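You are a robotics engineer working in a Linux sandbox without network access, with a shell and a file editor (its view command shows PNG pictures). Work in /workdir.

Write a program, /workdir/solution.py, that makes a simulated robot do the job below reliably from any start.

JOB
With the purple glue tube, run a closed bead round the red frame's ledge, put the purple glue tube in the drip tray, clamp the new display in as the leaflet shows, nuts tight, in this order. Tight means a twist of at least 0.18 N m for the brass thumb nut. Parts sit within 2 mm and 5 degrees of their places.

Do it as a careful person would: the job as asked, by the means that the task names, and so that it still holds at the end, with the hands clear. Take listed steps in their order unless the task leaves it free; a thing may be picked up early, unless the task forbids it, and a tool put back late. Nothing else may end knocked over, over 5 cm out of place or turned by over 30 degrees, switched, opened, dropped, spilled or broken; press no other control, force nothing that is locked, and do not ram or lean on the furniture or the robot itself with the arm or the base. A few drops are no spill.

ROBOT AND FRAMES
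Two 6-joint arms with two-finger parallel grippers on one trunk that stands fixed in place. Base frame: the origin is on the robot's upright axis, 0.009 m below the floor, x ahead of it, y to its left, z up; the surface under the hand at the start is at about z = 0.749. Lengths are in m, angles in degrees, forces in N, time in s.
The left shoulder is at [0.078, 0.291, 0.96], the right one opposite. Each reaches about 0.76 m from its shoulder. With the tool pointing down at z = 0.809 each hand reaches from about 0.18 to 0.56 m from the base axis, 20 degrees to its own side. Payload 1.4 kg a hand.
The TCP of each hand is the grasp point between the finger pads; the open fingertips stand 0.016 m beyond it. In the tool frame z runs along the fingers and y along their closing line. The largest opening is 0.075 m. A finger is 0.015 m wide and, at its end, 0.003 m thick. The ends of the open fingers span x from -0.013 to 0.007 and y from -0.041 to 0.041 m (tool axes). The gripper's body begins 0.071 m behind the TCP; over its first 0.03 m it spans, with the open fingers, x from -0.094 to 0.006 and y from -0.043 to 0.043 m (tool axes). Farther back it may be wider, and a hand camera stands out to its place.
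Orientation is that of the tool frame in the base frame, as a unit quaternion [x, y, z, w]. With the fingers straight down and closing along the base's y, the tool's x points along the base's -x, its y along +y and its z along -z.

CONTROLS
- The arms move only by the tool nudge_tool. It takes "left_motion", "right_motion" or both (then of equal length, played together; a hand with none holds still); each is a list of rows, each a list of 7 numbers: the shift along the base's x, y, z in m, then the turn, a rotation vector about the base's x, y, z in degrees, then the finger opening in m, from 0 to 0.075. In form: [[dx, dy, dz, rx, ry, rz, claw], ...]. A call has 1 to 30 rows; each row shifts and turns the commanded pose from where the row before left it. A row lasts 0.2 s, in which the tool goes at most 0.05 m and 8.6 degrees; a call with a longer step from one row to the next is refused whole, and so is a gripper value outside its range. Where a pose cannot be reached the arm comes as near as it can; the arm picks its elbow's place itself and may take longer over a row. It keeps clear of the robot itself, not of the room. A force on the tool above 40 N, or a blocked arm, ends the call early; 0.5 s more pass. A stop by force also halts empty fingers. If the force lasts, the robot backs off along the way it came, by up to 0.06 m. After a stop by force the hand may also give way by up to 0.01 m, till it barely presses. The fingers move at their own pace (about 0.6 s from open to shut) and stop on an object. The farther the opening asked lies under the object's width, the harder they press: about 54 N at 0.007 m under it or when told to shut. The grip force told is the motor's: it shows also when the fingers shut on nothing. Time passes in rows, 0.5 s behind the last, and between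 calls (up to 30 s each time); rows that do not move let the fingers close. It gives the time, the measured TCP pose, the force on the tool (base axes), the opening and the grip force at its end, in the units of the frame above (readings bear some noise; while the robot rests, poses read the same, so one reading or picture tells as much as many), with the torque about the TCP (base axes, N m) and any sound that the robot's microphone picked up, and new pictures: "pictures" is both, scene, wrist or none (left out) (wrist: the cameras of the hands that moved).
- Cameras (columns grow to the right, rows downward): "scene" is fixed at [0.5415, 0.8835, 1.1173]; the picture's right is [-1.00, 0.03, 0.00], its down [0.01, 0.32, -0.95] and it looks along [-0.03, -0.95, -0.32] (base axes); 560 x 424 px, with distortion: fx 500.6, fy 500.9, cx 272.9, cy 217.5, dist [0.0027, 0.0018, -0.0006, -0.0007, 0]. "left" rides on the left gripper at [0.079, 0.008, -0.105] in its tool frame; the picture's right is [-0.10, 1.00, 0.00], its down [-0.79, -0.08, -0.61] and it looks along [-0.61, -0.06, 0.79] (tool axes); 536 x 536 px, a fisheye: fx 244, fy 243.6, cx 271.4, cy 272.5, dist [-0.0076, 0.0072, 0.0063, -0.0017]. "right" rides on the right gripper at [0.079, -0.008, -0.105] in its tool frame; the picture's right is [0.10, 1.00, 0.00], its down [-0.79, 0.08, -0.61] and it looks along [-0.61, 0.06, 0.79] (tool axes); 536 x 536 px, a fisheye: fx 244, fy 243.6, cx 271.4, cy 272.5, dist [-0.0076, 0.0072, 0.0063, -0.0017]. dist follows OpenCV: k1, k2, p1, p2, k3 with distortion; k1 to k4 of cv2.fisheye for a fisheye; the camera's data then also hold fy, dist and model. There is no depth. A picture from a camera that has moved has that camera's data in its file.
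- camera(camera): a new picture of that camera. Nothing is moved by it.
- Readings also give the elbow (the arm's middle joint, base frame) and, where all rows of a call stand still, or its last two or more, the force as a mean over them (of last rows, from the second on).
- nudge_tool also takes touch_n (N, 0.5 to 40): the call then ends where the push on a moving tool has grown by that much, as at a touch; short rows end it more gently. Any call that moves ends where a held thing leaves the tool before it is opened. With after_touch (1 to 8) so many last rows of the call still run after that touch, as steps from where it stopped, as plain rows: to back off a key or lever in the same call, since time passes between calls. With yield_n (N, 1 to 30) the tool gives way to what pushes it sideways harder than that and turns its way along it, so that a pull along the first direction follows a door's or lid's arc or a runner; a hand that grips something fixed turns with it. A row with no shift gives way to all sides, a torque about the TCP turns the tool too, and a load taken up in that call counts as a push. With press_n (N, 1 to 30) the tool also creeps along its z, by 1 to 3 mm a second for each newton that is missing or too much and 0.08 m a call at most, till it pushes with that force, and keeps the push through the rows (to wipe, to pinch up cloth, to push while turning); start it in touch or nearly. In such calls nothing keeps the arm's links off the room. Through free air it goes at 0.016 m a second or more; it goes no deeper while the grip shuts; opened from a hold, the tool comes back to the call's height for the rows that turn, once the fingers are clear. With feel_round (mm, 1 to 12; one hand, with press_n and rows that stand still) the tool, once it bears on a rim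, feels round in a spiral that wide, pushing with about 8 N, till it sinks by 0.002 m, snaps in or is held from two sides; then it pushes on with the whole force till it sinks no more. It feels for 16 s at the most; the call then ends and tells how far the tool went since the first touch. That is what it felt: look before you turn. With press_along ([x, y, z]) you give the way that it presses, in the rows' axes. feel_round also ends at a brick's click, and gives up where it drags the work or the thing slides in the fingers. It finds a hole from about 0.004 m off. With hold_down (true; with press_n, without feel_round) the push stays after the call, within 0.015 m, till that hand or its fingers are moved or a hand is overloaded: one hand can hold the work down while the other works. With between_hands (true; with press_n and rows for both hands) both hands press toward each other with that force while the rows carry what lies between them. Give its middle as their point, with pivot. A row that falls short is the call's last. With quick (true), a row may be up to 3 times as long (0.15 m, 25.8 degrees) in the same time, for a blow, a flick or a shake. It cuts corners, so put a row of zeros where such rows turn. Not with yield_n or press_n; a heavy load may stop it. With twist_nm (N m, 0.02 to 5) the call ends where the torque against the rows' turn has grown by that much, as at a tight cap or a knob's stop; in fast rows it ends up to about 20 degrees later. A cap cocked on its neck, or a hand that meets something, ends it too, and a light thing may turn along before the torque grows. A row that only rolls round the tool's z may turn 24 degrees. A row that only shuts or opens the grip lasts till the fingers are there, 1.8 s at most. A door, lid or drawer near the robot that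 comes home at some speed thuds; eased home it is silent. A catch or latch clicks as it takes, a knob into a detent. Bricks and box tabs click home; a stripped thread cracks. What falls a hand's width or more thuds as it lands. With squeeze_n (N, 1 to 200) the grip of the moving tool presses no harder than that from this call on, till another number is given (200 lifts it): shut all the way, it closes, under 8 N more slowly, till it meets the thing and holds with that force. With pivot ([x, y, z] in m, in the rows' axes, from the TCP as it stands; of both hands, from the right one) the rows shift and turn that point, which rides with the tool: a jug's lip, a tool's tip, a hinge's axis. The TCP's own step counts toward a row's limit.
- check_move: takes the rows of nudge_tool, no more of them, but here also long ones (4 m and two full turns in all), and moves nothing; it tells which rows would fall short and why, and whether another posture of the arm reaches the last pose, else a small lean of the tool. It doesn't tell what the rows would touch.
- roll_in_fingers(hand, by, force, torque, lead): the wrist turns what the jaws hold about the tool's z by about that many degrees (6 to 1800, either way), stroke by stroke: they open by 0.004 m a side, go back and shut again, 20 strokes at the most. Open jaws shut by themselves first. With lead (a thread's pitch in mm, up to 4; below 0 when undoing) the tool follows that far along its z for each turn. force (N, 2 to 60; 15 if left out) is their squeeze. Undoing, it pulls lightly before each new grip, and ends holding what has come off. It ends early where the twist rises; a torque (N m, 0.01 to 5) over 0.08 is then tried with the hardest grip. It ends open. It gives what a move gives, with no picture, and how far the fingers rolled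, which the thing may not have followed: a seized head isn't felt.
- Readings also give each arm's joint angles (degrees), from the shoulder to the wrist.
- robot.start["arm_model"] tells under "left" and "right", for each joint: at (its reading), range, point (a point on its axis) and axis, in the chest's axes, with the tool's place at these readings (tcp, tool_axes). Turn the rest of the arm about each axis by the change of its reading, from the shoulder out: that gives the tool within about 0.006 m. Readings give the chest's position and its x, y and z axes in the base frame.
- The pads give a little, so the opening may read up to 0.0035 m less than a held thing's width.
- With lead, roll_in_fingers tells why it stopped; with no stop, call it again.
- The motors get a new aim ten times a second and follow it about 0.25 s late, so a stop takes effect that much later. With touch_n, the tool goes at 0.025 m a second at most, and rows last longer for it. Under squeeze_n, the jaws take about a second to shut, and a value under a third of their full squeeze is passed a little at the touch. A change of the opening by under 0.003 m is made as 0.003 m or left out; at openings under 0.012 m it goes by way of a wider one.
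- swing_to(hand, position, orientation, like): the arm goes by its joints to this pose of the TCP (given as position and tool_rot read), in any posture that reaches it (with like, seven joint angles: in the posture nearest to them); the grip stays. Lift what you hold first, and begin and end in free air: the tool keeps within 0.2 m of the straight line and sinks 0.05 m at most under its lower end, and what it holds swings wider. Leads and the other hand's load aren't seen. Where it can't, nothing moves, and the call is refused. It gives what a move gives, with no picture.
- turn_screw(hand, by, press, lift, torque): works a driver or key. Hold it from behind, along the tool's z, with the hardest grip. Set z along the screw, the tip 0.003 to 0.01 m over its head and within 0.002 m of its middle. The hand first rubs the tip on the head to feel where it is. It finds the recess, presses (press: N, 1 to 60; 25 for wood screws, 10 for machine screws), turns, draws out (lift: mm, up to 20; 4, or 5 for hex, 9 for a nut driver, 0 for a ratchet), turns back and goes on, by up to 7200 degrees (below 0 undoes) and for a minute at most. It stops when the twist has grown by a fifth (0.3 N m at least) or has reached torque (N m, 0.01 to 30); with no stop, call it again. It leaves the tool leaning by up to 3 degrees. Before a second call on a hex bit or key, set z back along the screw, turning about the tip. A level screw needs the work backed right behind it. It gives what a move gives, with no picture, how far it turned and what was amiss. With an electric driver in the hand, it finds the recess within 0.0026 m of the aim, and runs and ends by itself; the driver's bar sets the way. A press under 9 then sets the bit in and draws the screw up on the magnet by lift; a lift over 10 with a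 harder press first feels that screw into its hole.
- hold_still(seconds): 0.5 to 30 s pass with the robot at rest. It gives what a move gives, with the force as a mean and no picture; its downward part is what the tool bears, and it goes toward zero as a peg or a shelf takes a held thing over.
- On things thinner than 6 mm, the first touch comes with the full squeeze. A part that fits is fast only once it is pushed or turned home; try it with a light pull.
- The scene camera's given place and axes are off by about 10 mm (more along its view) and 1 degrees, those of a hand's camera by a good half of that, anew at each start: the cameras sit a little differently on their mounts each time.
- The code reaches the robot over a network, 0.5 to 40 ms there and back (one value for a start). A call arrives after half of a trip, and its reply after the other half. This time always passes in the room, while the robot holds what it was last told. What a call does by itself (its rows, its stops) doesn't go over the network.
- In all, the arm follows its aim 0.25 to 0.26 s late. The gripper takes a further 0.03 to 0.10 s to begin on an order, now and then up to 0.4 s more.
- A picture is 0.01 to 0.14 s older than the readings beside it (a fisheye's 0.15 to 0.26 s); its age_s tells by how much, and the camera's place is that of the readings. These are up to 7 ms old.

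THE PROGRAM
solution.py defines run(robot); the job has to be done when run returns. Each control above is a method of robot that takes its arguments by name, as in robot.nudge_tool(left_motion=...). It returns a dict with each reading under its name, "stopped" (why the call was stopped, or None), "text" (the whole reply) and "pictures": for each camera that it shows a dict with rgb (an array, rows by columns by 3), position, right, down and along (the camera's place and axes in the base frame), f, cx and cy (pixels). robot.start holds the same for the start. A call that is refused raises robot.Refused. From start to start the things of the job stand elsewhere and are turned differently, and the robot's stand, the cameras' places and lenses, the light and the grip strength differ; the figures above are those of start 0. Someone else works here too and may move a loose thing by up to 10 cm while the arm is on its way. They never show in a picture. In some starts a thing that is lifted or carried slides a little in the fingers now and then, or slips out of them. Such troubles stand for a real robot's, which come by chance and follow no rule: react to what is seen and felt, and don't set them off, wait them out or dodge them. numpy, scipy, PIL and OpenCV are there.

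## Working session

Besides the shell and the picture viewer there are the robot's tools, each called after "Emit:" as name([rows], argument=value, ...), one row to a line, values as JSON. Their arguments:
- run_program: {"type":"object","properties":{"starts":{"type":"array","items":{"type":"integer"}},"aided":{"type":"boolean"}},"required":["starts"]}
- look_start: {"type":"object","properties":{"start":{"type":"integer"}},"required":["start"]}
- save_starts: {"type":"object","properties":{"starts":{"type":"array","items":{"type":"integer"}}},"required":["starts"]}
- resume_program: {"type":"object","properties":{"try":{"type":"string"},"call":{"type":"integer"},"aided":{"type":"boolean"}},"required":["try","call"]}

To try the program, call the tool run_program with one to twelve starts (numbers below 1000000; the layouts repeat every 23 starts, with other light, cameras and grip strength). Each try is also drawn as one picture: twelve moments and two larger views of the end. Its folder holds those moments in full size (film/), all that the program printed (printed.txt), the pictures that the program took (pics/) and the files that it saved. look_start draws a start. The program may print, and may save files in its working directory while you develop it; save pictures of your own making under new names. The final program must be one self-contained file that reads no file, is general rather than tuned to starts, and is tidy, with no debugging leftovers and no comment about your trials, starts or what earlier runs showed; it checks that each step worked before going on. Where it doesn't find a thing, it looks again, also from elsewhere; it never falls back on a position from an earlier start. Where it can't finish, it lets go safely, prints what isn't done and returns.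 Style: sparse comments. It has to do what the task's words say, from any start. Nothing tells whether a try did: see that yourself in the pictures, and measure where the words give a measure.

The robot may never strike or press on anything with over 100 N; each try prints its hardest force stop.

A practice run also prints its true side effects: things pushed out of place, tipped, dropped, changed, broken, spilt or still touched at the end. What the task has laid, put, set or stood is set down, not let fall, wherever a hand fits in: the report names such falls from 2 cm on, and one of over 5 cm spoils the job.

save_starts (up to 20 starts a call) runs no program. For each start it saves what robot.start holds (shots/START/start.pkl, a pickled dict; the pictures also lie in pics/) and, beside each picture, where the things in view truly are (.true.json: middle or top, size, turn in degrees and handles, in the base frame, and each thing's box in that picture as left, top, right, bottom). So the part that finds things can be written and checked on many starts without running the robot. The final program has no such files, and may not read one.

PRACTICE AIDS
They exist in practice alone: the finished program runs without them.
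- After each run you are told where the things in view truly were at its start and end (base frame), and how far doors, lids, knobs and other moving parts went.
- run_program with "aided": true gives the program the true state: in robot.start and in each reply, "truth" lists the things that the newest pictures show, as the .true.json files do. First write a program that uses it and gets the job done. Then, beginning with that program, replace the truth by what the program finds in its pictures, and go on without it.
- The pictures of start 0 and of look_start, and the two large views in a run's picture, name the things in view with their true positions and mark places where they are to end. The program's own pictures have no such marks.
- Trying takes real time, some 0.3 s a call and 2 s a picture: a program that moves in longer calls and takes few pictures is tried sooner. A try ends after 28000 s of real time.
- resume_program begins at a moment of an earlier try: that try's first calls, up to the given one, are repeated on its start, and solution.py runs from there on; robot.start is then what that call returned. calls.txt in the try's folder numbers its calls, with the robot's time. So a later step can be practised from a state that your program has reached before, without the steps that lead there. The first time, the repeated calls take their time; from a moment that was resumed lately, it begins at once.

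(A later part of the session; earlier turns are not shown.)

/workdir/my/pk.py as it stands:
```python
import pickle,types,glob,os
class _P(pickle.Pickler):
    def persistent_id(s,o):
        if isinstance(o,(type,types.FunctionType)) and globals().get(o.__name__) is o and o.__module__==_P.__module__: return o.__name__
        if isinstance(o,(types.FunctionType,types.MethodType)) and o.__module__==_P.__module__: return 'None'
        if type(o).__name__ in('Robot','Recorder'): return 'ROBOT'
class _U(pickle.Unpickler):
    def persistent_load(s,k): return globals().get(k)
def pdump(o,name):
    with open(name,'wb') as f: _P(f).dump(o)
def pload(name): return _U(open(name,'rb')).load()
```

Emit:
run_program(starts=[17,18,0,8,22,4], aided=true)

```text
start 17: the program ran to its end; ended at 1890 s after 1226 calls; force stops 0; side effects: dp nut1 is still touched; picture: runs/041_start17/film.png
truly, at the start (base frame, m): purple glue tube middle [0.671, -0.072, 0.829], turned -5.0 degrees; red frame middle [0.487, -0.005, 0.755], turned -177.0 degrees; drip top [0.643, 0.126, 0.744], turned 82.0 degrees; new display middle [0.386, 0.244, 0.753], turned 176.0 degrees; rubber press pad middle [0.491, 0.236, 0.757], turned -94.0 degrees; clear press plate middle [0.465, -0.221, 0.769], turned -91.0 degrees; brass thumb nut middle [0.407, 0.017, 0.749], turned -108.0 degrees; brass thumb nut middle [0.397, -0.372, 0.747], turned 88.0 degrees; brass thumb nut middle [0.399, 0.075, 0.747], turned 113.0 degrees; brass thumb nut middle [0.387, -0.092, 0.747], turned -61.0 degrees; display rest middle [0.436, 0.24, 0.746], turned -94.0 degrees; clamp rest middle [0.581, -0.258, 0.746], turned -89.0 degrees; drip tray middle [0.643, 0.126, 0.749], turned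 82.0 degrees; glue stand middle [0.671, -0.072, 0.771], turned -95.0 degrees
truly, at the end (base frame, m): purple glue tube middle [0.647, 0.128, 0.755], turned -18.0 degrees; red frame middle [0.486, -0.004, 0.756], turned -178.0 degrees; drip top [0.643, 0.126, 0.744], turned 82.0 degrees; new display middle [0.486, -0.004, 0.758], turned -178.0 degrees; rubber press pad middle [0.485, -0.006, 0.763], turned -87.0 degrees; clear press plate middle [0.486, -0.005, 0.785], turned -87.0 degrees; brass thumb nut middle [0.534, 0.064, 0.783], turned 147.0 degrees; brass thumb nut middle [0.433, 0.058, 0.804], turned -166.0 degrees; brass thumb nut middle [0.54, -0.068, 0.783], turned -171.0 degrees; brass thumb nut middle [0.44, -0.073, 0.782], turned 63.0 degrees; display rest middle [0.436, 0.24, 0.746], turned -94.0 degrees; drip tray middle [0.643, 0.126, 0.749], turned 82.0 degrees; glue stand middle [0.671, -0.072, 0.771], turned -95.0 degrees; leaflet middle [0.857, 0.036, 0.872], turned -89.0 degrees; clamp rest middle [0.581, -0.258, 0.746], turned -89.0 degrees; blue port board middle [0.521, 0.526, 0.755], turned -87.0 degrees
Not done: thumb nut 4 onto its stud
0:89.4 1:237.8 2:270.9 3:358.8 4:534.8 5:650.1 6:757.3 7:953.6 8:1051.6 9:1285.7 10:1375.2 11:1606.0 12:1889.6 pics 202 cpu 98

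start 18: the program ran to its end; ended at 961 s after 702 calls; force stops 0; side effects: none; picture: runs/041_start18/film.png
truly, at the start (base frame, m): purple glue tube middle [0.626, -0.12, 0.838], turned -45.0 degrees; red frame middle [0.48, -0.039, 0.765], turned 174.0 degrees; drip top [0.668, 0.141, 0.753], turned -93.0 degrees; new display middle [0.423, 0.176, 0.763], turned 177.0 degrees; rubber press pad middle [0.528, 0.17, 0.766], turned -93.0 degrees; clear press plate middle [0.586, -0.299, 0.777], turned 155.0 degrees; brass thumb nut middle [0.404, -0.026, 0.759], turned -98.0 degrees; brass thumb nut middle [0.393, -0.405, 0.756], turned -114.0 degrees; brass thumb nut middle [0.443, -0.184, 0.762], turned 100.0 degrees; brass thumb nut middle [0.351, -0.052, 0.756], turned -55.0 degrees; display rest middle [0.473, 0.173, 0.756], turned -93.0 degrees; cleaning caddy middle [0.334, -0.571, 0.766], turned -96.0 degrees; yellow lens brush middle [0.443, -0.583, 0.802], turned -96.0 degrees; teal mister middle [0.461, -0.504, 0.804], turned -96.0 degrees; orange squeegee middle [0.445, -0.659, 0.78], turned -76.0 degrees; blue swab tube middle [0.562, -0.5, 0.79], turned -96.0 degrees
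truly, at the end (base frame, m): purple glue tube middle [0.667, 0.14, 0.764], turned -12.0 degrees; red frame middle [0.471, -0.038, 0.768], turned 175.0 degrees; drip top [0.668, 0.141, 0.753], turned -93.0 degrees; new display middle [0.472, -0.038, 0.77], turned 175.0 degrees; rubber press pad middle [0.48, -0.041, 0.775], turned -96.0 degrees; clear press plate middle [0.586, -0.299, 0.777], turned 155.0 degrees; brass thumb nut middle [0.404, -0.026, 0.759], turned -98.0 degrees; brass thumb nut middle [0.393, -0.405, 0.756], turned -114.0 degrees; brass thumb nut middle [0.443, -0.184, 0.762], turned 100.0 degrees; brass thumb nut middle [0.351, -0.052, 0.756], turned -55.0 degrees; display rest middle [0.473, 0.173, 0.756], turned -93.0 degrees; glue stand middle [0.626, -0.12, 0.78], turned -135.0 degrees; drip tray middle [0.668, 0.141, 0.758], turned -93.0 degrees; clamp rest middle [0.47, -0.274, 0.756], turned -96.0 degrees; leaflet middle [0.822, 0.02, 0.882], turned -98.0 degrees; spares rest middle [0.597, 0.526, 0.756], turned -96.0 degrees
Not done: the rubber pad onto the display
0:91.1 1:307.2 2:344.2 3:459.8 4:960.8 pics 114 cpu 50

start 0: the program ran to its end; ended at 1475 s after 866 calls; force stops 0; side effects: none; picture: runs/041_start0/film.png
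truly, at the start (base frame, m): purple glue tube middle [0.619, 0.012, 0.838], turned 13.0 degrees; red frame middle [0.506, 0.077, 0.764], turned 174.0 degrees; drip top [0.692, 0.205, 0.753], turned -94.0 degrees; new display middle [0.476, 0.345, 0.762], turned 170.0 degrees; rubber press pad middle [0.58, 0.328, 0.766], turned -100.0 degrees; clear press plate middle [0.507, -0.112, 0.779], turned 179.0 degrees; brass thumb nut middle [0.481, 0.203, 0.759], turned -50.0 degrees; brass thumb nut middle [0.707, 0.045, 0.756], turned -76.0 degrees; brass thumb nut middle [0.333, -0.117, 0.756], turned 22.0 degrees; brass thumb nut middle [0.5, -0.32, 0.756], turned -46.0 degrees; clamp rest middle [0.497, -0.158, 0.755], turned -96.0 degrees; display rest middle [0.525, 0.337, 0.755], turned -100.0 degrees; glue stand middle [0.619, 0.012, 0.78], turned -77.0 degrees; teal mister middle [0.489, -0.388, 0.803], turned -96.0 degrees
truly, at the end (base frame, m): purple glue tube middle [0.687, 0.222, 0.764], turned -9.0 degrees; red frame middle [0.505, 0.077, 0.765], turned 174.0 degrees; drip top [0.692, 0.206, 0.753], turned -93.0 degrees; new display middle [0.505, 0.077, 0.767], turned 173.0 degrees; rubber press pad middle [0.505, 0.077, 0.772], turned 83.0 degrees; clear press plate middle [0.506, 0.078, 0.794], turned -96.0 degrees; brass thumb nut middle [0.562, 0.138, 0.79], turned 18.0 degrees; brass thumb nut middle [0.707, 0.045, 0.756], turned -76.0 degrees; brass thumb nut middle [0.449, 0.017, 0.792], turned -30.0 degrees; brass thumb nut middle [0.5, -0.32, 0.756], turned -46.0 degrees; glue stand middle [0.619, 0.012, 0.78], turned -77.0 degrees; clamp rest middle [0.497, -0.158, 0.755], turned -96.0 degrees; cleaning caddy middle [0.361, -0.456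, 0.766], turned -96.0 degrees; yellow lens brush middle [0.471, -0.467, 0.801], turned -96.0 degrees; teal mister middle [0.489, -0.388, 0.803], turned -96.0 degrees; orange squeegee middle [0.473, -0.543, 0.78], turned -76.0 degrees
Not done: thumb nut 2 down to the plate
0:90.2 1:219.7 2:252.6 3:423.5 4:506.8 5:604.4 6:707.5 7:989.0 8:1074.4 9:1474.6 pics 138 cpu 63

start 8: the program ran to its end; ended at 3082 s after 2029 calls; force stops 0; side effects: none; picture: runs/041_start8/film.png
truly, at the start (base frame, m): purple glue tube middle [0.709, 0.163, 0.825], turned -28.0 degrees; red frame middle [0.528, 0.149, 0.751], turned -177.0 degrees; drip top [0.698, 0.374, 0.739], turned -83.0 degrees; new display middle [0.449, 0.401, 0.749], turned 175.0 degrees; rubber press pad middle [0.553, 0.391, 0.752], turned -95.0 degrees; clear press plate middle [0.685, -0.05, 0.761], turned -176.0 degrees; brass thumb nut middle [0.384, 0.22, 0.742], turned -153.0 degrees; brass thumb nut middle [0.54, -0.134, 0.748], turned -44.0 degrees; brass thumb nut middle [0.453, 0.055, 0.742], turned -116.0 degrees; brass thumb nut middle [0.524, -0.243, 0.742], turned 36.0 degrees; cleaning caddy middle [0.466, -0.4, 0.752], turned -87.0 degrees; display rest middle [0.499, 0.396, 0.742], turned -95.0 degrees; yellow lens brush middle [0.576, -0.394, 0.788], turned -87.0 degrees; teal mister middle [0.582, -0.313, 0.79], turned -87.0 degrees; orange squeegee middle [0.59, -0.468, 0.766], turned -67.0 degrees; red dust blower middle [0.685, -0.378, 0.794], turned -87.0 degrees
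truly, at the end (base frame, m): purple glue tube middle [0.678, 0.371, 0.751], turned 10.0 degrees; red frame middle [0.527, 0.149, 0.752], turned -177.0 degrees; drip top [0.697, 0.374, 0.739], turned -83.0 degrees; new display middle [0.527, 0.149, 0.754], turned -177.0 degrees; rubber press pad middle [0.526, 0.149, 0.76], turned 93.0 degrees; clear press plate middle [0.527, 0.151, 0.781], turned -87.0 degrees; brass thumb nut middle [0.574, 0.218, 0.777], turned 137.0 degrees; brass thumb nut middle [0.474, 0.213, 0.779], turned 164.0 degrees; brass thumb nut middle [0.481, 0.081, 0.781], turned -158.0 degrees; brass thumb nut middle [0.581, 0.086, 0.778], turned -25.0 degrees; cleaning caddy middle [0.466, -0.4, 0.752], turned -87.0 degrees; yellow lens brush middle [0.576, -0.394, 0.788], turned -87.0 degrees; orange squeegee middle [0.59, -0.468, 0.766], turned -67.0 degrees; teal mister middle [0.582, -0.313, 0.79], turned -87.0 degrees; display rest middle [0.499, 0.396, 0.742], turned -95.0 degrees; red dust blower middle [0.685, -0.378, 0.794], turned -87.0 degrees
0:90.2 1:221.8 2:260.8 3:532.9 4:618.4 5:795.2 6:921.3 7:1186.9 8:1350.5 9:1610.4 10:1856.2 11:2097.3 12:2436.9 13:2594.2 14:3077.0 pics 293 cpu 157

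start 22: the program ran to its end; ended at 400 s after 287 calls; force stops 0; side effects: none; picture: runs/041_start22/film.png
truly, at the start (base frame, m): purple glue tube middle [0.508, 0.091, 0.831], turned 12.0 degrees; red frame middle [0.389, 0.098, 0.757], turned 180.0 degrees; drip top [0.559, 0.288, 0.745], turned -90.0 degrees; new display middle [0.333, 0.304, 0.755], turned -172.0 degrees; rubber press pad middle [0.437, 0.319, 0.758], turned -82.0 degrees; clear press plate middle [0.494, -0.188, 0.771], turned -111.0 degrees; brass thumb nut middle [0.31, 0.022, 0.748], turned -150.0 degrees; brass thumb nut middle [0.25, -0.14, 0.748], turned -35.0 degrees; brass thumb nut middle [0.245, -0.246, 0.748], turned 43.0 degrees; brass thumb nut middle [0.297, 0.097, 0.748], turned -172.0 degrees; display rest middle [0.383, 0.311, 0.748], turned -82.0 degrees; clamp rest middle [0.439, -0.138, 0.748], turned -90.0 degrees; glue stand middle [0.508, 0.091, 0.772], turned -78.0 degrees; drip tray middle [0.559, 0.288, 0.75], turned -90.0 degrees; teal mister middle [0.419, -0.367, 0.796], turned -90.0 degrees; blue swab tube middle [0.519, -0.352, 0.782], turned -90.0 degrees
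truly, at the end (base frame, m): purple glue tube middle [0.552, 0.274, 0.757], turned 1.0 degrees; red frame middle [0.389, 0.097, 0.757], turned 180.0 degrees; drip top [0.559, 0.288, 0.745], turned -90.0 degrees; new display middle [0.333, 0.304, 0.755], turned -171.0 degrees; rubber press pad middle [0.437, 0.319, 0.758], turned -82.0 degrees; clear press plate middle [0.494, -0.188, 0.771], turned -111.0 degrees; brass thumb nut middle [0.31, 0.022, 0.748], turned -150.0 degrees; brass thumb nut middle [0.25, -0.14, 0.748], turned -35.0 degrees; brass thumb nut middle [0.245, -0.246, 0.748], turned 43.0 degrees; brass thumb nut middle [0.297, 0.097, 0.748], turned -172.0 degrees; drip tray middle [0.559, 0.288, 0.75], turned -90.0 degrees; glue stand middle [0.507, 0.091, 0.773], turned -78.0 degrees; leaflet middle [0.726, 0.142, 0.874], turned -91.0 degrees; display rest middle [0.383, 0.311, 0.748], turned -82.0 degrees; yellow lens brush middle [0.408, -0.447, 0.794], turned -90.0 degrees; cleaning caddy middle [0.298, -0.447, 0.758], turned -90.0 degrees
0:88.2 1:363.1 2:400.0 pics 67 cpu 36

start 4: the program ran to its end; ended at 401 s after 281 calls; force stops 0; side effects: none; picture: runs/041_start4/film.png
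truly, at the start (base frame, m): purple glue tube middle [0.542, 0.017, 0.824], turned -1.0 degrees; red frame middle [0.394, 0.083, 0.75], turned 176.0 degrees; drip top [0.555, 0.297, 0.738], turned -101.0 degrees; new display middle [0.314, 0.338, 0.748], turned 163.0 degrees; rubber press pad middle [0.414, 0.308, 0.751], turned -107.0 degrees; clear press plate middle [0.535, -0.144, 0.761], turned -100.0 degrees; brass thumb nut middle [0.3, 0.103, 0.741], turned 19.0 degrees; brass thumb nut middle [0.25, 0.117, 0.741], turned -174.0 degrees; brass thumb nut middle [0.293, -0.069, 0.747], turned 95.0 degrees; brass thumb nut middle [0.461, -0.297, 0.741], turned 115.0 degrees; yellow lens brush middle [0.379, -0.462, 0.787], turned -94.0 degrees; teal mister middle [0.394, -0.383, 0.789], turned -94.0 degrees; cleaning caddy middle [0.269, -0.455, 0.751], turned -94.0 degrees; orange squeegee middle [0.384, -0.538, 0.765], turned -74.0 degrees; red dust blower middle [0.489, -0.459, 0.793], turned -94.0 degrees; blue swab tube middle [0.495, -0.374, 0.775], turned -94.0 degrees
truly, at the end (base frame, m): purple glue tube middle [0.506, 0.075, 0.746], turned -8.0 degrees; red frame middle [0.394, 0.083, 0.75], turned 176.0 degrees; drip top [0.555, 0.297, 0.738], turned -101.0 degrees; new display middle [0.314, 0.338, 0.748], turned 163.0 degrees; rubber press pad middle [0.414, 0.308, 0.751], turned -107.0 degrees; clear press plate middle [0.535, -0.144, 0.761], turned -100.0 degrees; brass thumb nut middle [0.3, 0.103, 0.741], turned 19.0 degrees; brass thumb nut middle [0.25, 0.117, 0.741], turned -174.0 degrees; brass thumb nut middle [0.293, -0.069, 0.747], turned 95.0 degrees; brass thumb nut middle [0.461, -0.297, 0.741], turned 115.0 degrees;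 teal mister middle [0.394, -0.383, 0.789], turned -94.0 degrees; display rest middle [0.361, 0.324, 0.741], turned -107.0 degrees; clamp rest middle [0.405, -0.151, 0.741], turned -91.0 degrees; yellow lens brush middle [0.379, -0.462, 0.787], turned -94.0 degrees; cleaning caddy middle [0.269, -0.455, 0.751], turned -94.0 degrees; blue swab tube middle [0.495, -0.374, 0.775], turned -94.0 degrees
Not done: the bead of glue
0:90.2 1:401.5 pics 77 cpu 28
```

```bash
cd /workdir; wc -l src/*.py my/dev.py my/pk.py; cat my/s.sh; cat my/d.sh; cat my/mk.sh; ls runs | tail -20
```

```text
   343 src/arm.py
    74 src/cam.py
   147 src/fit.py
    49 src/grip.py
   169 src/hands.py
   345 src/job.py
   111 src/kin.py
   174 src/look.py
    50 src/parts.py
   189 src/plan.py
    29 src/press.py
   125 src/scan.py
   246 src/things.py
    32 src/tube.py
    59 my/dev.py
    11 my/pk.py
  2153 total
#!/bin/bash
# compact story of a run: s.sh RUN [shot] [more exclude]
/workdir/my/d.sh $1 ${2:-19} "anchor|refit.*True|measure|frame |route|bring|align|${3:-zzzz}" | sed -E 's/gauge nut ([0-9]+ [0-9.]+)( False)?.* at \[[^ ]+ [^ ]+ ([^ ]+) .*ERR.* ([^ ]+)\]/gauge \1\2 z\3 e\4/' | awk '{if($2=="stroke"||$2=="gauge"){$1="";sub(/stroke [0-9]/,"|");printf "%s",$0;o=1}else{if(o)print "";o=0;print}}' | cut -c1-420
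#!/bin/bash
# d.sh RUN [from-shot] [exclude regex]
awk -v a=${2:-19} '{n=substr($1,2)+0; if(n>=a || $1 !~ /^\[/) print}' /workdir/runs/$1/detail.txt | grep -vE "${3:-zzzz}" | sed -e 's/  */ /g; s/\[ /[/g; s/ \]/]/g; s/ col / /; s/\. / /g; s/ True / /; s/glue //; s/thumb //; s/rubber //; s/press plate/plate/' | cut -c1-170
#!/bin/bash
# usage: mk.sh "FROM='031_start21/s0';SKIP=();LAST=99;VERBOSE=1"
cd /workdir; (cat src/{kin,cam,fit,grip,arm,press,tube,parts,scan,things,plan,look,hands,job}.py my/pk.py my/dev.py; echo "FROM=None;SKIP=();LAST=99;VERBOSE=0"; echo "$1") > solution.py
038_start17
038_start21
038_start3
039_start16
039_start21
039_start3
040_start0
040_start11
040_start16
040_start17
040_start18
040_start21
040_start5
040_start8
041_start0
041_start17
041_start18
041_start22
041_start4
041_start8
```

```bash
cd /workdir; cat src/job.py
```

```text
# ------------------------------------------------------------------ the job

BEAD, LEDGE = (loop(rounded(0.0322, 0.0743, LEDGE_Z, 0.0055), LIGHT, spacing=spacing) for spacing in (0.0049, 0.001))


class Job(Handler):
    NOZZLE_GAP = 0.0019
    STRIDE = 7.5
    # The twist read holds up to 0.12 N m of the wrist's own friction.
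    TIGHT = 0.3, 0.34

    def __init__(self, robot):
        super().__init__(robot)
        self.pressure = 25
        self.dry = list(range(len(BEAD)))

    def over_ledge(self, station, yaw, height):
        """The tube's pose at a station of the bead, leaning away from the studs."""
        at = BEAD["at"][station]
        return self.press.pose @ self.frame @ pose(at + Z * height, rot(-Y * at[0] * 3.2) @ rot(Z * yaw))

    def gluing_yaw(self, arm, grasp):
        return min(((max(self.cost(arm, self.over_ledge(k, yaw, 0) @ grasp, 0.02, self.tube) for k in range(0, len(BEAD), 11)), yaw)
                    for yaw in rad(np.arange(0, 360, 20))), key=first)

    def take_tube(self):
        arm = self.pick(self.tube, lambda arm, grasp: self.gluing_yaw(arm, grasp)[0] + 40 * norm(self.tray.centre - arm.chain.foot))
        self.tube.sheathed = False
        return arm

    def run_bead(self):
        tube, arm = self.tube, self.take_tube()
        yaw = self.gluing_yaw(arm, inv(tube.hold))[1]
        self.travel(arm, self.over_ledge(0, yaw, 0.055) @ inv(tube.hold))
        lap = [arm.reach(self.over_ledge(k, yaw, 0) @ inv(tube.hold)) for k in range(0, len(BEAD), 7)]
        self.watch(arm, apply(self.press.pose, Z * 0.02), 0.22, 45, lap)
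        self.measure(arm)
        for height in (0.04, 0.008):
            arm.glide(self.over_ledge(0, yaw, height) @ inv(tube.hold))
        for _ in range(4):
            while self.dry:
                self.dose(arm, self.dry[0], yaw)
                self.dry.pop(0)
            self.dry = self.gaps(arm, yaw)
            if not self.dry:
                return self.rise(arm, 0.04)
            self.pressure += 3
        raise Setback("the bead of glue does not close")

    def skim(self, arm, station, yaw):
        """Carry the nozzle along above the ledge."""
        here = norm(apply(self.press.pose @ self.frame, BEAD["at"]) - self.tube.pose[:3, 3], axis=1).argmin()
        self.close_in(arm, self.over_ledge(here, yaw, 0), 0.014)
        way = np.linspace(here, here + wrap(station - here, len(BEAD)), 12).round().astype(int) % len(BEAD)
        for stations in (way[:1], dict.fromkeys(way)):
            arm.trace([arm.reach(self.over_ledge(k, yaw, 0.01) @ inv(self.tube.hold)) for k in stations], speed=0.3)

    def dose(self, arm, station, yaw):
        goal = functools.partial(self.over_ledge, station, yaw, self.NOZZLE_GAP)
        if norm(gap(self.tube.pose, goal())[:3] * [1, 1, 3]) > 0.009:
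            self.skim(arm, station, yaw)
            self.measure(arm)
        self.align(arm, goal, (*(1.8 - 0.9 * abs(self.press.pose[:2, :3] @ BEAD["out"][station])), 0.8, 2, 2, 4))
        arm.grip(0, 2, squeeze_n=self.pressure)
        DEV.say("dose", station, arm.reply[arm.side + "_finger_force"], arm.opening)  #DEV
        arm.grip(0, 1, squeeze_n=self.tube.squeeze)

    def gaps(self, arm, yaw):
        """The stations near which the pale ledge still shows instead of black glue."""
        nearness, paleness = np.zeros(len(LEDGE)), np.ones(len(LEDGE))
        for station in range(0, len(BEAD), 11):
            self.skim(arm, station, yaw)
            view = self.unloaded(self.measure(arm)[1]).without(self.press.pose, STUDS[:, None] + PIN)
            points = apply(self.press.pose @ self.frame, LEDGE["at"] - np.multiply.outer([0.5, 2.6, 3.2, 3.8], LEDGE["out"]) * MM)
            uv = view.pixel(points)
            light = view.sample(view.rgb, uv) @ LIGHT
            floor = ndimage.median_filter(light[1:].max(0), 31, mode="wrap")
            near = ndimage.minimum_filter(view.sees(uv).all(0), 17, mode="wrap") * sharpness(view, points[0])
            paleness = np.where(near > nearness, ndimage.uniform_filter(light[0], 3, mode="wrap") / (floor + 1), paleness)
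            nearness = np.maximum(near, nearness)
        print("paleness", np.percentile(paleness, [10, 50, 90, 99, 100]) * 100, paleness.argmax(), "near", np.percentile(nearness, [0, 10, 50])); np.save("pale", [paleness, nearness])  #DEV
        return np.flatnonzero((cdist(BEAD["at"], LEDGE["at"][paleness > 0.62]) < 0.003).any(1)).tolist()

    def lying_in_tray(self, arm):
        tube, options = self.tube, []
        body = np.concatenate(TUBE_SOLIDS)
        for heading, pitch, roll in itertools.product((-98, -90, -82, 82, 90, 98), (6, 14, 22), range(0, 360, 15)):
            axes = rot(Z * rad(heading)) @ rot(X * rad(90 - pitch)) @ rot(Z * rad(roll))
            points = body @ axes.T
            lying = pose(-(points.min(0) + points.max(0)) / 2 * [1, 1, 0] + Z * (0.006 - points[:, 2].min()), axes)
            fall = apply(lying, Z * 0.076)[2] - 0.015
            edgewise = math.asin(axes[2, 0])
            for x in (-0.012, 0, 0.012):
                T = moved(lying, (x, -0.011 * edgewise * np.sign(axes[1, 0]), 0))
                tool = self.tray.pose @ T @ inv(tube.hold)
                if tool[2, 2] < 0 and arm.solve(moved(tool, Z * 0.04)) is not None:
                    cost = self.cost(arm, tool, 0.035, tube) + (fall / 0.012) ** 4 + 60 * abs(x) + (edgewise / 1.1) ** 6 + abs(abs(heading) - 90) / 10
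                    options.append((cost, T))
        cost, T = min(options, key=first, default=(np.inf, None))
        if cost == np.inf:
            raise Setback("the drip tray is out of reach")
        print(f"tray cost {cost:.1f}", T[:3, 3] / MM, deg(arm.solve(self.tray.pose @ T @ inv(tube.hold))).round())  #DEV
        return T

    def tube_in_tray(self):
        tube, tray = self.tube, self.tray
        views = self.glances(tube.hand, tray.centre, 0.08, 2)
        for some in (views, views[:1], views[1:]):
            for T in purple_patches(some, around(tray.centre, 0.13) + Z * (tray.pose[2, 3] + 0.021)):
                DEV.say("patch", (inv(tray.pose) @ T)[[0, 1, 1], [3, 3, 1]] * [1000, 1000, 57])  #DEV
                if (abs((inv(tray.pose) @ T)[[0, 1, 1], [3, 3, 1]]) < [0.038, 0.024, 0.35]).all():
                    tube.pose = T @ pose((0, 0.076, -0.006), rot(X * np.pi / 2))
                    return True
        tube.lost = True
        return False

    def lay_tube(self):
        tube, tray = self.tube, self.tray
        if tray.lost:
            self.search(tray)
        if not tube.in_hand and self.tube_in_tray():
            return
        arm = self.pick(tube, lambda arm, grasp: 40 * norm(tray.centre - arm.chain.foot))
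        self.park(self.other(arm))
        lying = self.lying_in_tray(arm)
        self.travel(arm, moved(tray.pose @ lying, Z * 0.04) @ inv(tube.hold))
        self.refit(tray, [self.unloaded(self.look(arm))], (5, 5, 1.5, 0.3, 0.3, 3))
        arm.glide(moved(tray.pose @ lying, Z * 0.005) @ inv(tube.hold), 0.03)
        arm.settle(tray.pose @ lying @ inv(tube.hold), within=(3, 3, 1.5, 2, 2, 2), tries=5)
        self.release(arm, 0.04, 0.045)
        if not self.tube_in_tray():
            raise Setback("the glue tube is not lying in the drip tray")

    def in_frame(self, height):
        return self.press.pose @ self.frame @ pose(Z * height)

    def seat_display(self):
        display = self.display
        if display.lost:
            self.search(display)
        if any(arm.load for arm in self.arms) or not display.near(self.in_frame(0.005), (5, 5, 4, 4, 6, 3)):
            self.fitted = []
            arm, _ = self.bring(display, self.in_frame(0.01))
            tips = apply(inv(display.hold), hand_points(0.07))[:, 2].min()
            self.align(arm, lambda: self.in_frame(0.009 - min(tips, 0)), (0.45, 0.5, 0.8, 0.6, 1, 0.3))
            self.release(arm)
        self.fitted, arm = [display], display.hand
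        self.park(self.other(arm))
        for _ in range(4):
            hidden = self.hidden_rim(arm)
            if len(hidden) < 4:
                return
            self.rub(arm, -self.press.pose[:3, :3] @ unit(hidden["out"].mean(0)))
        raise Setback("the display does not lie flush in the frame")

    def hidden_rim(self, arm):
        """Where the display rides up on the frame, it hides the red rim from a camera across from it."""
        views, amounts, across, shown = [], [], [], apply(self.press.pose, rounded(0.045, 0.09, 0.007))
        for side in unit(np.array([[0.42, 0.15, 1], [-0.48, 0.05, 1]])) @ self.press.pose[:3, :3].T:
            self.vantage(arm, apply(self.press.pose, Z * 0.013), shown, 0.14, lambda back: 20 * norm(back - side) ** 2)
            views.append(self.anchor(arm).without(self.press.pose, STUDS[:, None] + PIN))
        self.follow_frame(views)
        self.display.pose = self.in_frame(0.005)
        self.refit(self.display, views, (4, 4, 1, 0.3, 0.3, 2))
        points = apply(self.in_frame(0), RIM["at"] + np.multiply.outer(np.arange(-3.5, 3.6, 0.25), RIM["out"]) * MM)
        for view in views:
            colour = view.sample(view.rgb, view.pixel(points))
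            amounts.append(np.maximum(colour[..., 0] - 1.25 * colour[..., 1:].max(2), 0).sum(0))
            sight = RIM["at"] - apply(inv(self.press.pose), view.pose[:3, 3])
            slope = (sight * RIM["out"]).sum(1) / -sight[:, 2]
            across.append(view.sees(view.pixel(points)).all(0) & (slope > 0.2) & (slope < 0.9))
        amounts, across = np.array(amounts), np.array(across)
        hidden = across & (amounts < 0.12 * np.percentile(amounts[across], 80))
        print("rim", across.any(0).sum(), np.percentile(amounts[across], [0, 3, 10, 50, 80]), np.flatnonzero(hidden.any(0)), apply(inv(self.press.pose), [v.pose[:3, 3] for v in views]).ravel() / MM)  #DEV
        return RIM[hidden.any(0)]

    def rub(self, arm, way):
        """Slide the display a little with the fingertips."""
        touch = self.in_frame(0.01) @ inv(self.display.hold)
        arm.claw = 0
        self.travel(arm, moved(touch, Z * 0.012))
        self.anchor(arm)
        arm.glide(moved(touch, -Z * 0.006), 0.02, free=False)
        arm.trace([arm.reach(moved(touch, 0.005 * way - Z * 0.006))], free=False, rest=3)
        self.rise(arm, 0.03)
        arm.claw = OPEN

    def lay_pad(self):
        place = between(self.press.pose, self.press.pose @ self.frame, 0.5)
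        arm, goal = self.bring(self.pad, moved(place, Z * 0.0095))
        self.align(arm, lambda: goal, (0.5, 0.5, 0.8, 0.8, 1.2, 0.7))
        self.release(arm)
        self.check(self.pad, moved(goal, -Z * 0.002), (1.1, 1.1, 2, 3, 4, 2))
        self.fitted.append(self.pad)

    def fit_plate(self):
        plate = self.plate
        arm, goal = self.bring(plate, moved(self.press.pose, Z * 0.038))
        self.align(arm, lambda: goal, (0.45, 0.45, 1, 0.7, 0.7, 0.3))
        arm.ease(moved(goal, -Z * 0.009) @ inv(plate.hold), plate.hold[:3, 3], (0.5, 0.5, 1, 0.8, 0.8, 0.4), 0.003, False)
        self.measure(arm)
        seat = moved(goal, -Z * 0.0225)
        for T in line(plate.pose, seat, 0.003):
            arm.trace([arm.reach(T @ inv(plate.hold))], free=False)
        self.measure(arm)
        if apply(inv(self.press.pose) @ plate.pose, STUDS * [1, 1, 0])[:, 2].max() > 0.03:
            self.rise(arm, 0.03)
            raise Setback("the press plate caught on the studs")
        self.release(arm)
        self.check(plate, seat, (3, 3, 4, 3, 3, 2))
        self.fitted.append(plate)

    def start_nut(self, k):
        top = self.press.pose @ pose(STUDS[k])
        nut = min((nut for nut in self.nuts if nut.stud is None),
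                  key=lambda nut: (nut.home is None, nut.lost or norm(nut.centre - top[:3, 3])))
        arm, goal = self.bring(nut, moved(top, Z * 0.002))
        self.align(arm, lambda: goal, (0.5, 0.5, 0.8, 1.5, 1.5, 5))
        arm.ease(moved(goal, -Z * 0.007) @ inv(nut.hold), nut.hold[:3, 3], (0.5, 0.5, 0.8, 1.5, 1.5, 5), 0.0025, False)
        self.measure(arm)
        print("nut at", gap(top, nut.pose)[:3] / MM)  #DEV
        if not nut.near(moved(goal, -Z * 0.008), (2.5, 2.5, 4, 15, 15, 360)):
            self.rise(arm, 0.02)
            raise Setback("the thumb nut missed its stud")
        self.release(arm, 0.025)
        self.check(nut, moved(goal, -Z * 0.008), (3, 3, 4, 15, 15, 360))
        nut.stud = k

    def stroke_poses(self, nut):
        """The arm and the longest clockwise sweep of tool poses round a nut."""
        options = []
        for arm, tilt in itertools.product(self.arms, (0, 10, 20, 30, 40)):
            sweep = [pinch(arm.bearing(nut.centre) + turn, rad(tilt), 0.005) for turn in rad(np.arange(112, -113, -self.STRIDE))]
            costs = np.array([self.cost(arm, moved(T, nut.pose[:3, 3]), nut.gape, nut) for T in sweep])
            runs, _ = ndimage.label((costs < 4) & [arm.solve(moved(T, nut.pose[:3, 3] + Z * 0.02)) is not None for T in sweep])
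            options += [(run.start - run.stop + tilt / 5 + 2 * costs[run].mean(), arm, sweep[run]) for run, in ndimage.find_objects(runs)]
        if not options:
            raise Setback("no hand can turn the thumb nut")
        _, arm, sweep = min(options, key=first)
        hasattr(nut, "said") or print("strokes", arm.side, len(sweep), deg(math.acos(-sweep[0][2, 2])).round()); nut.said = 1  #DEV
        return arm, sweep

    def gauge(self, arm, nut):
        """How high a nut stands over the plate."""
        view, stud = self.anchor(arm), apply(self.press.pose, STUDS[nut.stud])
        fit = max((nut.match([view], pose(stud - Z * depth), (0.4, 0.4, 3, 0.1, 0.1, 0.01)) for depth in (0.006, 0.009, 0.012)),
                  key=counted)
        DEV.tell(self, "gauge", nut, fit)  #DEV
        if not fit.good:
            raise Setback("the thumb nut does not show on its stud")
        nut.pose = pose([*stud[:2], fit.pose[2, 3]])
        return apply(inv(self.plate.pose), nut.pose[:3, 3])[2] - 0.008

    def straddle(self, nut):
        arm, sweep = self.stroke_poses(nut)
        self.park(self.other(arm))
        arm.claw = nut.gape
        self.travel(arm, moved(sweep[0], nut.pose[:3, 3] + Z * 0.02))
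        self.gauge(arm, nut)
        arm.glide(moved(sweep[0], nut.pose[:3, 3]), 0.03)
        return arm, sweep

    def seize(self, arm, nut, sweep, squeeze):
        """Grip a nut at the start of a sweep; gives the postures that turn it."""
        path = [arm.reach(moved(T, nut.pose[:3, 3])) for T in sweep]
        arm.settle(arm.place(path[0]), within=(2, 2, 1.5, 3, 3, 5), tries=4)
        arm.clasp(squeeze, nut.width + 0.001)
        if not nut.fills(arm.opening):
            raise Setback("the fingers missed the thumb nut")
        return path[1:]

    def run_down(self, k):
        nut = next(nut for nut in self.nuts if nut.stud == k)
        arm, sweep = self.straddle(nut)
        lead = (len(sweep) - 1) * self.STRIDE / 360 * MM
        for _ in range(7):
            count = min(5, int((self.gauge(arm, nut) - 0.0003) / lead))
            if count < 1:
                return self.rise(arm, 0.03)
            for _ in range(count):
                arm.trace(self.seize(arm, nut, sweep, 15), free=False, rest=2)
                print(f"  stroke {nut.stud} {arm.twist(nut.centre) * 100:.0f}")  #DEV
                arm.grip(nut.gape, 2)
                nut.pose = moved(nut.pose, -Z * lead)
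                arm.trace([arm.reach(moved(T, nut.pose[:3, 3])) for T in sweep[-2::-1]], rest=1)
        if self.gauge(arm, nut) > 0.0025:
            raise Setback("the thumb nut does not run down its stud")
        self.rise(arm, 0.03)

    def wrench(self, nut):
        """Turn a nut till it is tight, for one sweep at most; tells whether it hardly gave."""
        arm, sweep = self.straddle(nut)
        twists = [0]
        for q in self.seize(arm, nut, sweep, 50):
            arm.trace([q], free=False, rest=2)
            twists.append(arm.twist(nut.centre))
            if twists[-1] > np.clip(0.0075 * arm.reply[arm.side + "_finger_force"], *self.TIGHT):
                break
        print(f"  stroke {nut.stud}", " ".join(f"{t * 100:.0f}" for t in twists[1:]), "F%.0f" % arm.reply[arm.side + "_finger_force"])  #DEV
        arm.grip(nut.gape, 2)
        self.rise(arm, 0.03)
        return len(twists) <= min(5, len(sweep) - 1)

    def tighten(self):
        """Go round the nuts crosswise till none of them gives any more."""
        firm = 0
        for nut in sorted(self.nuts, key=lambda nut: nut.stud) * 12:
            try:
                firm = firm + 1 if self.wrench(nut) else 0
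            except Setback as why:
                self.recover(why)
                firm = min(firm, 1)
            if firm > len(self.nuts):
                return
        raise Setback("the thumb nuts do not come tight")

    def steps(self):
        yield "finding the things", self.take_stock
        yield "the bead of glue", self.run_bead
        yield "the glue tube into the drip tray", self.lay_tube
        yield "the display into the frame", self.seat_display
        yield "the rubber pad onto the display", self.lay_pad
        yield "the press plate over the studs", self.fit_plate
        for k in range(len(STUDS)):
            yield f"thumb nut {k + 1} onto its stud", functools.partial(self.start_nut, k)
            yield f"thumb nut {k + 1} down to the plate", functools.partial(self.run_down, k)
        yield "the thumb nuts tight", self.tighten

    def recover(self, why):
        print(f"Setback: {why}.")
        for arm in self.arms:
            with contextlib.suppress(Setback):
                if not arm.load and arm.tool[2, 3] < self.table + 0.12:
                    self.release(arm, 0.04)

    def attempt(self, step):
        for _ in range(DEV.tries):
            try:
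                step()
                return True
            except Setback as why:
                self.recover(why)
        return False
```

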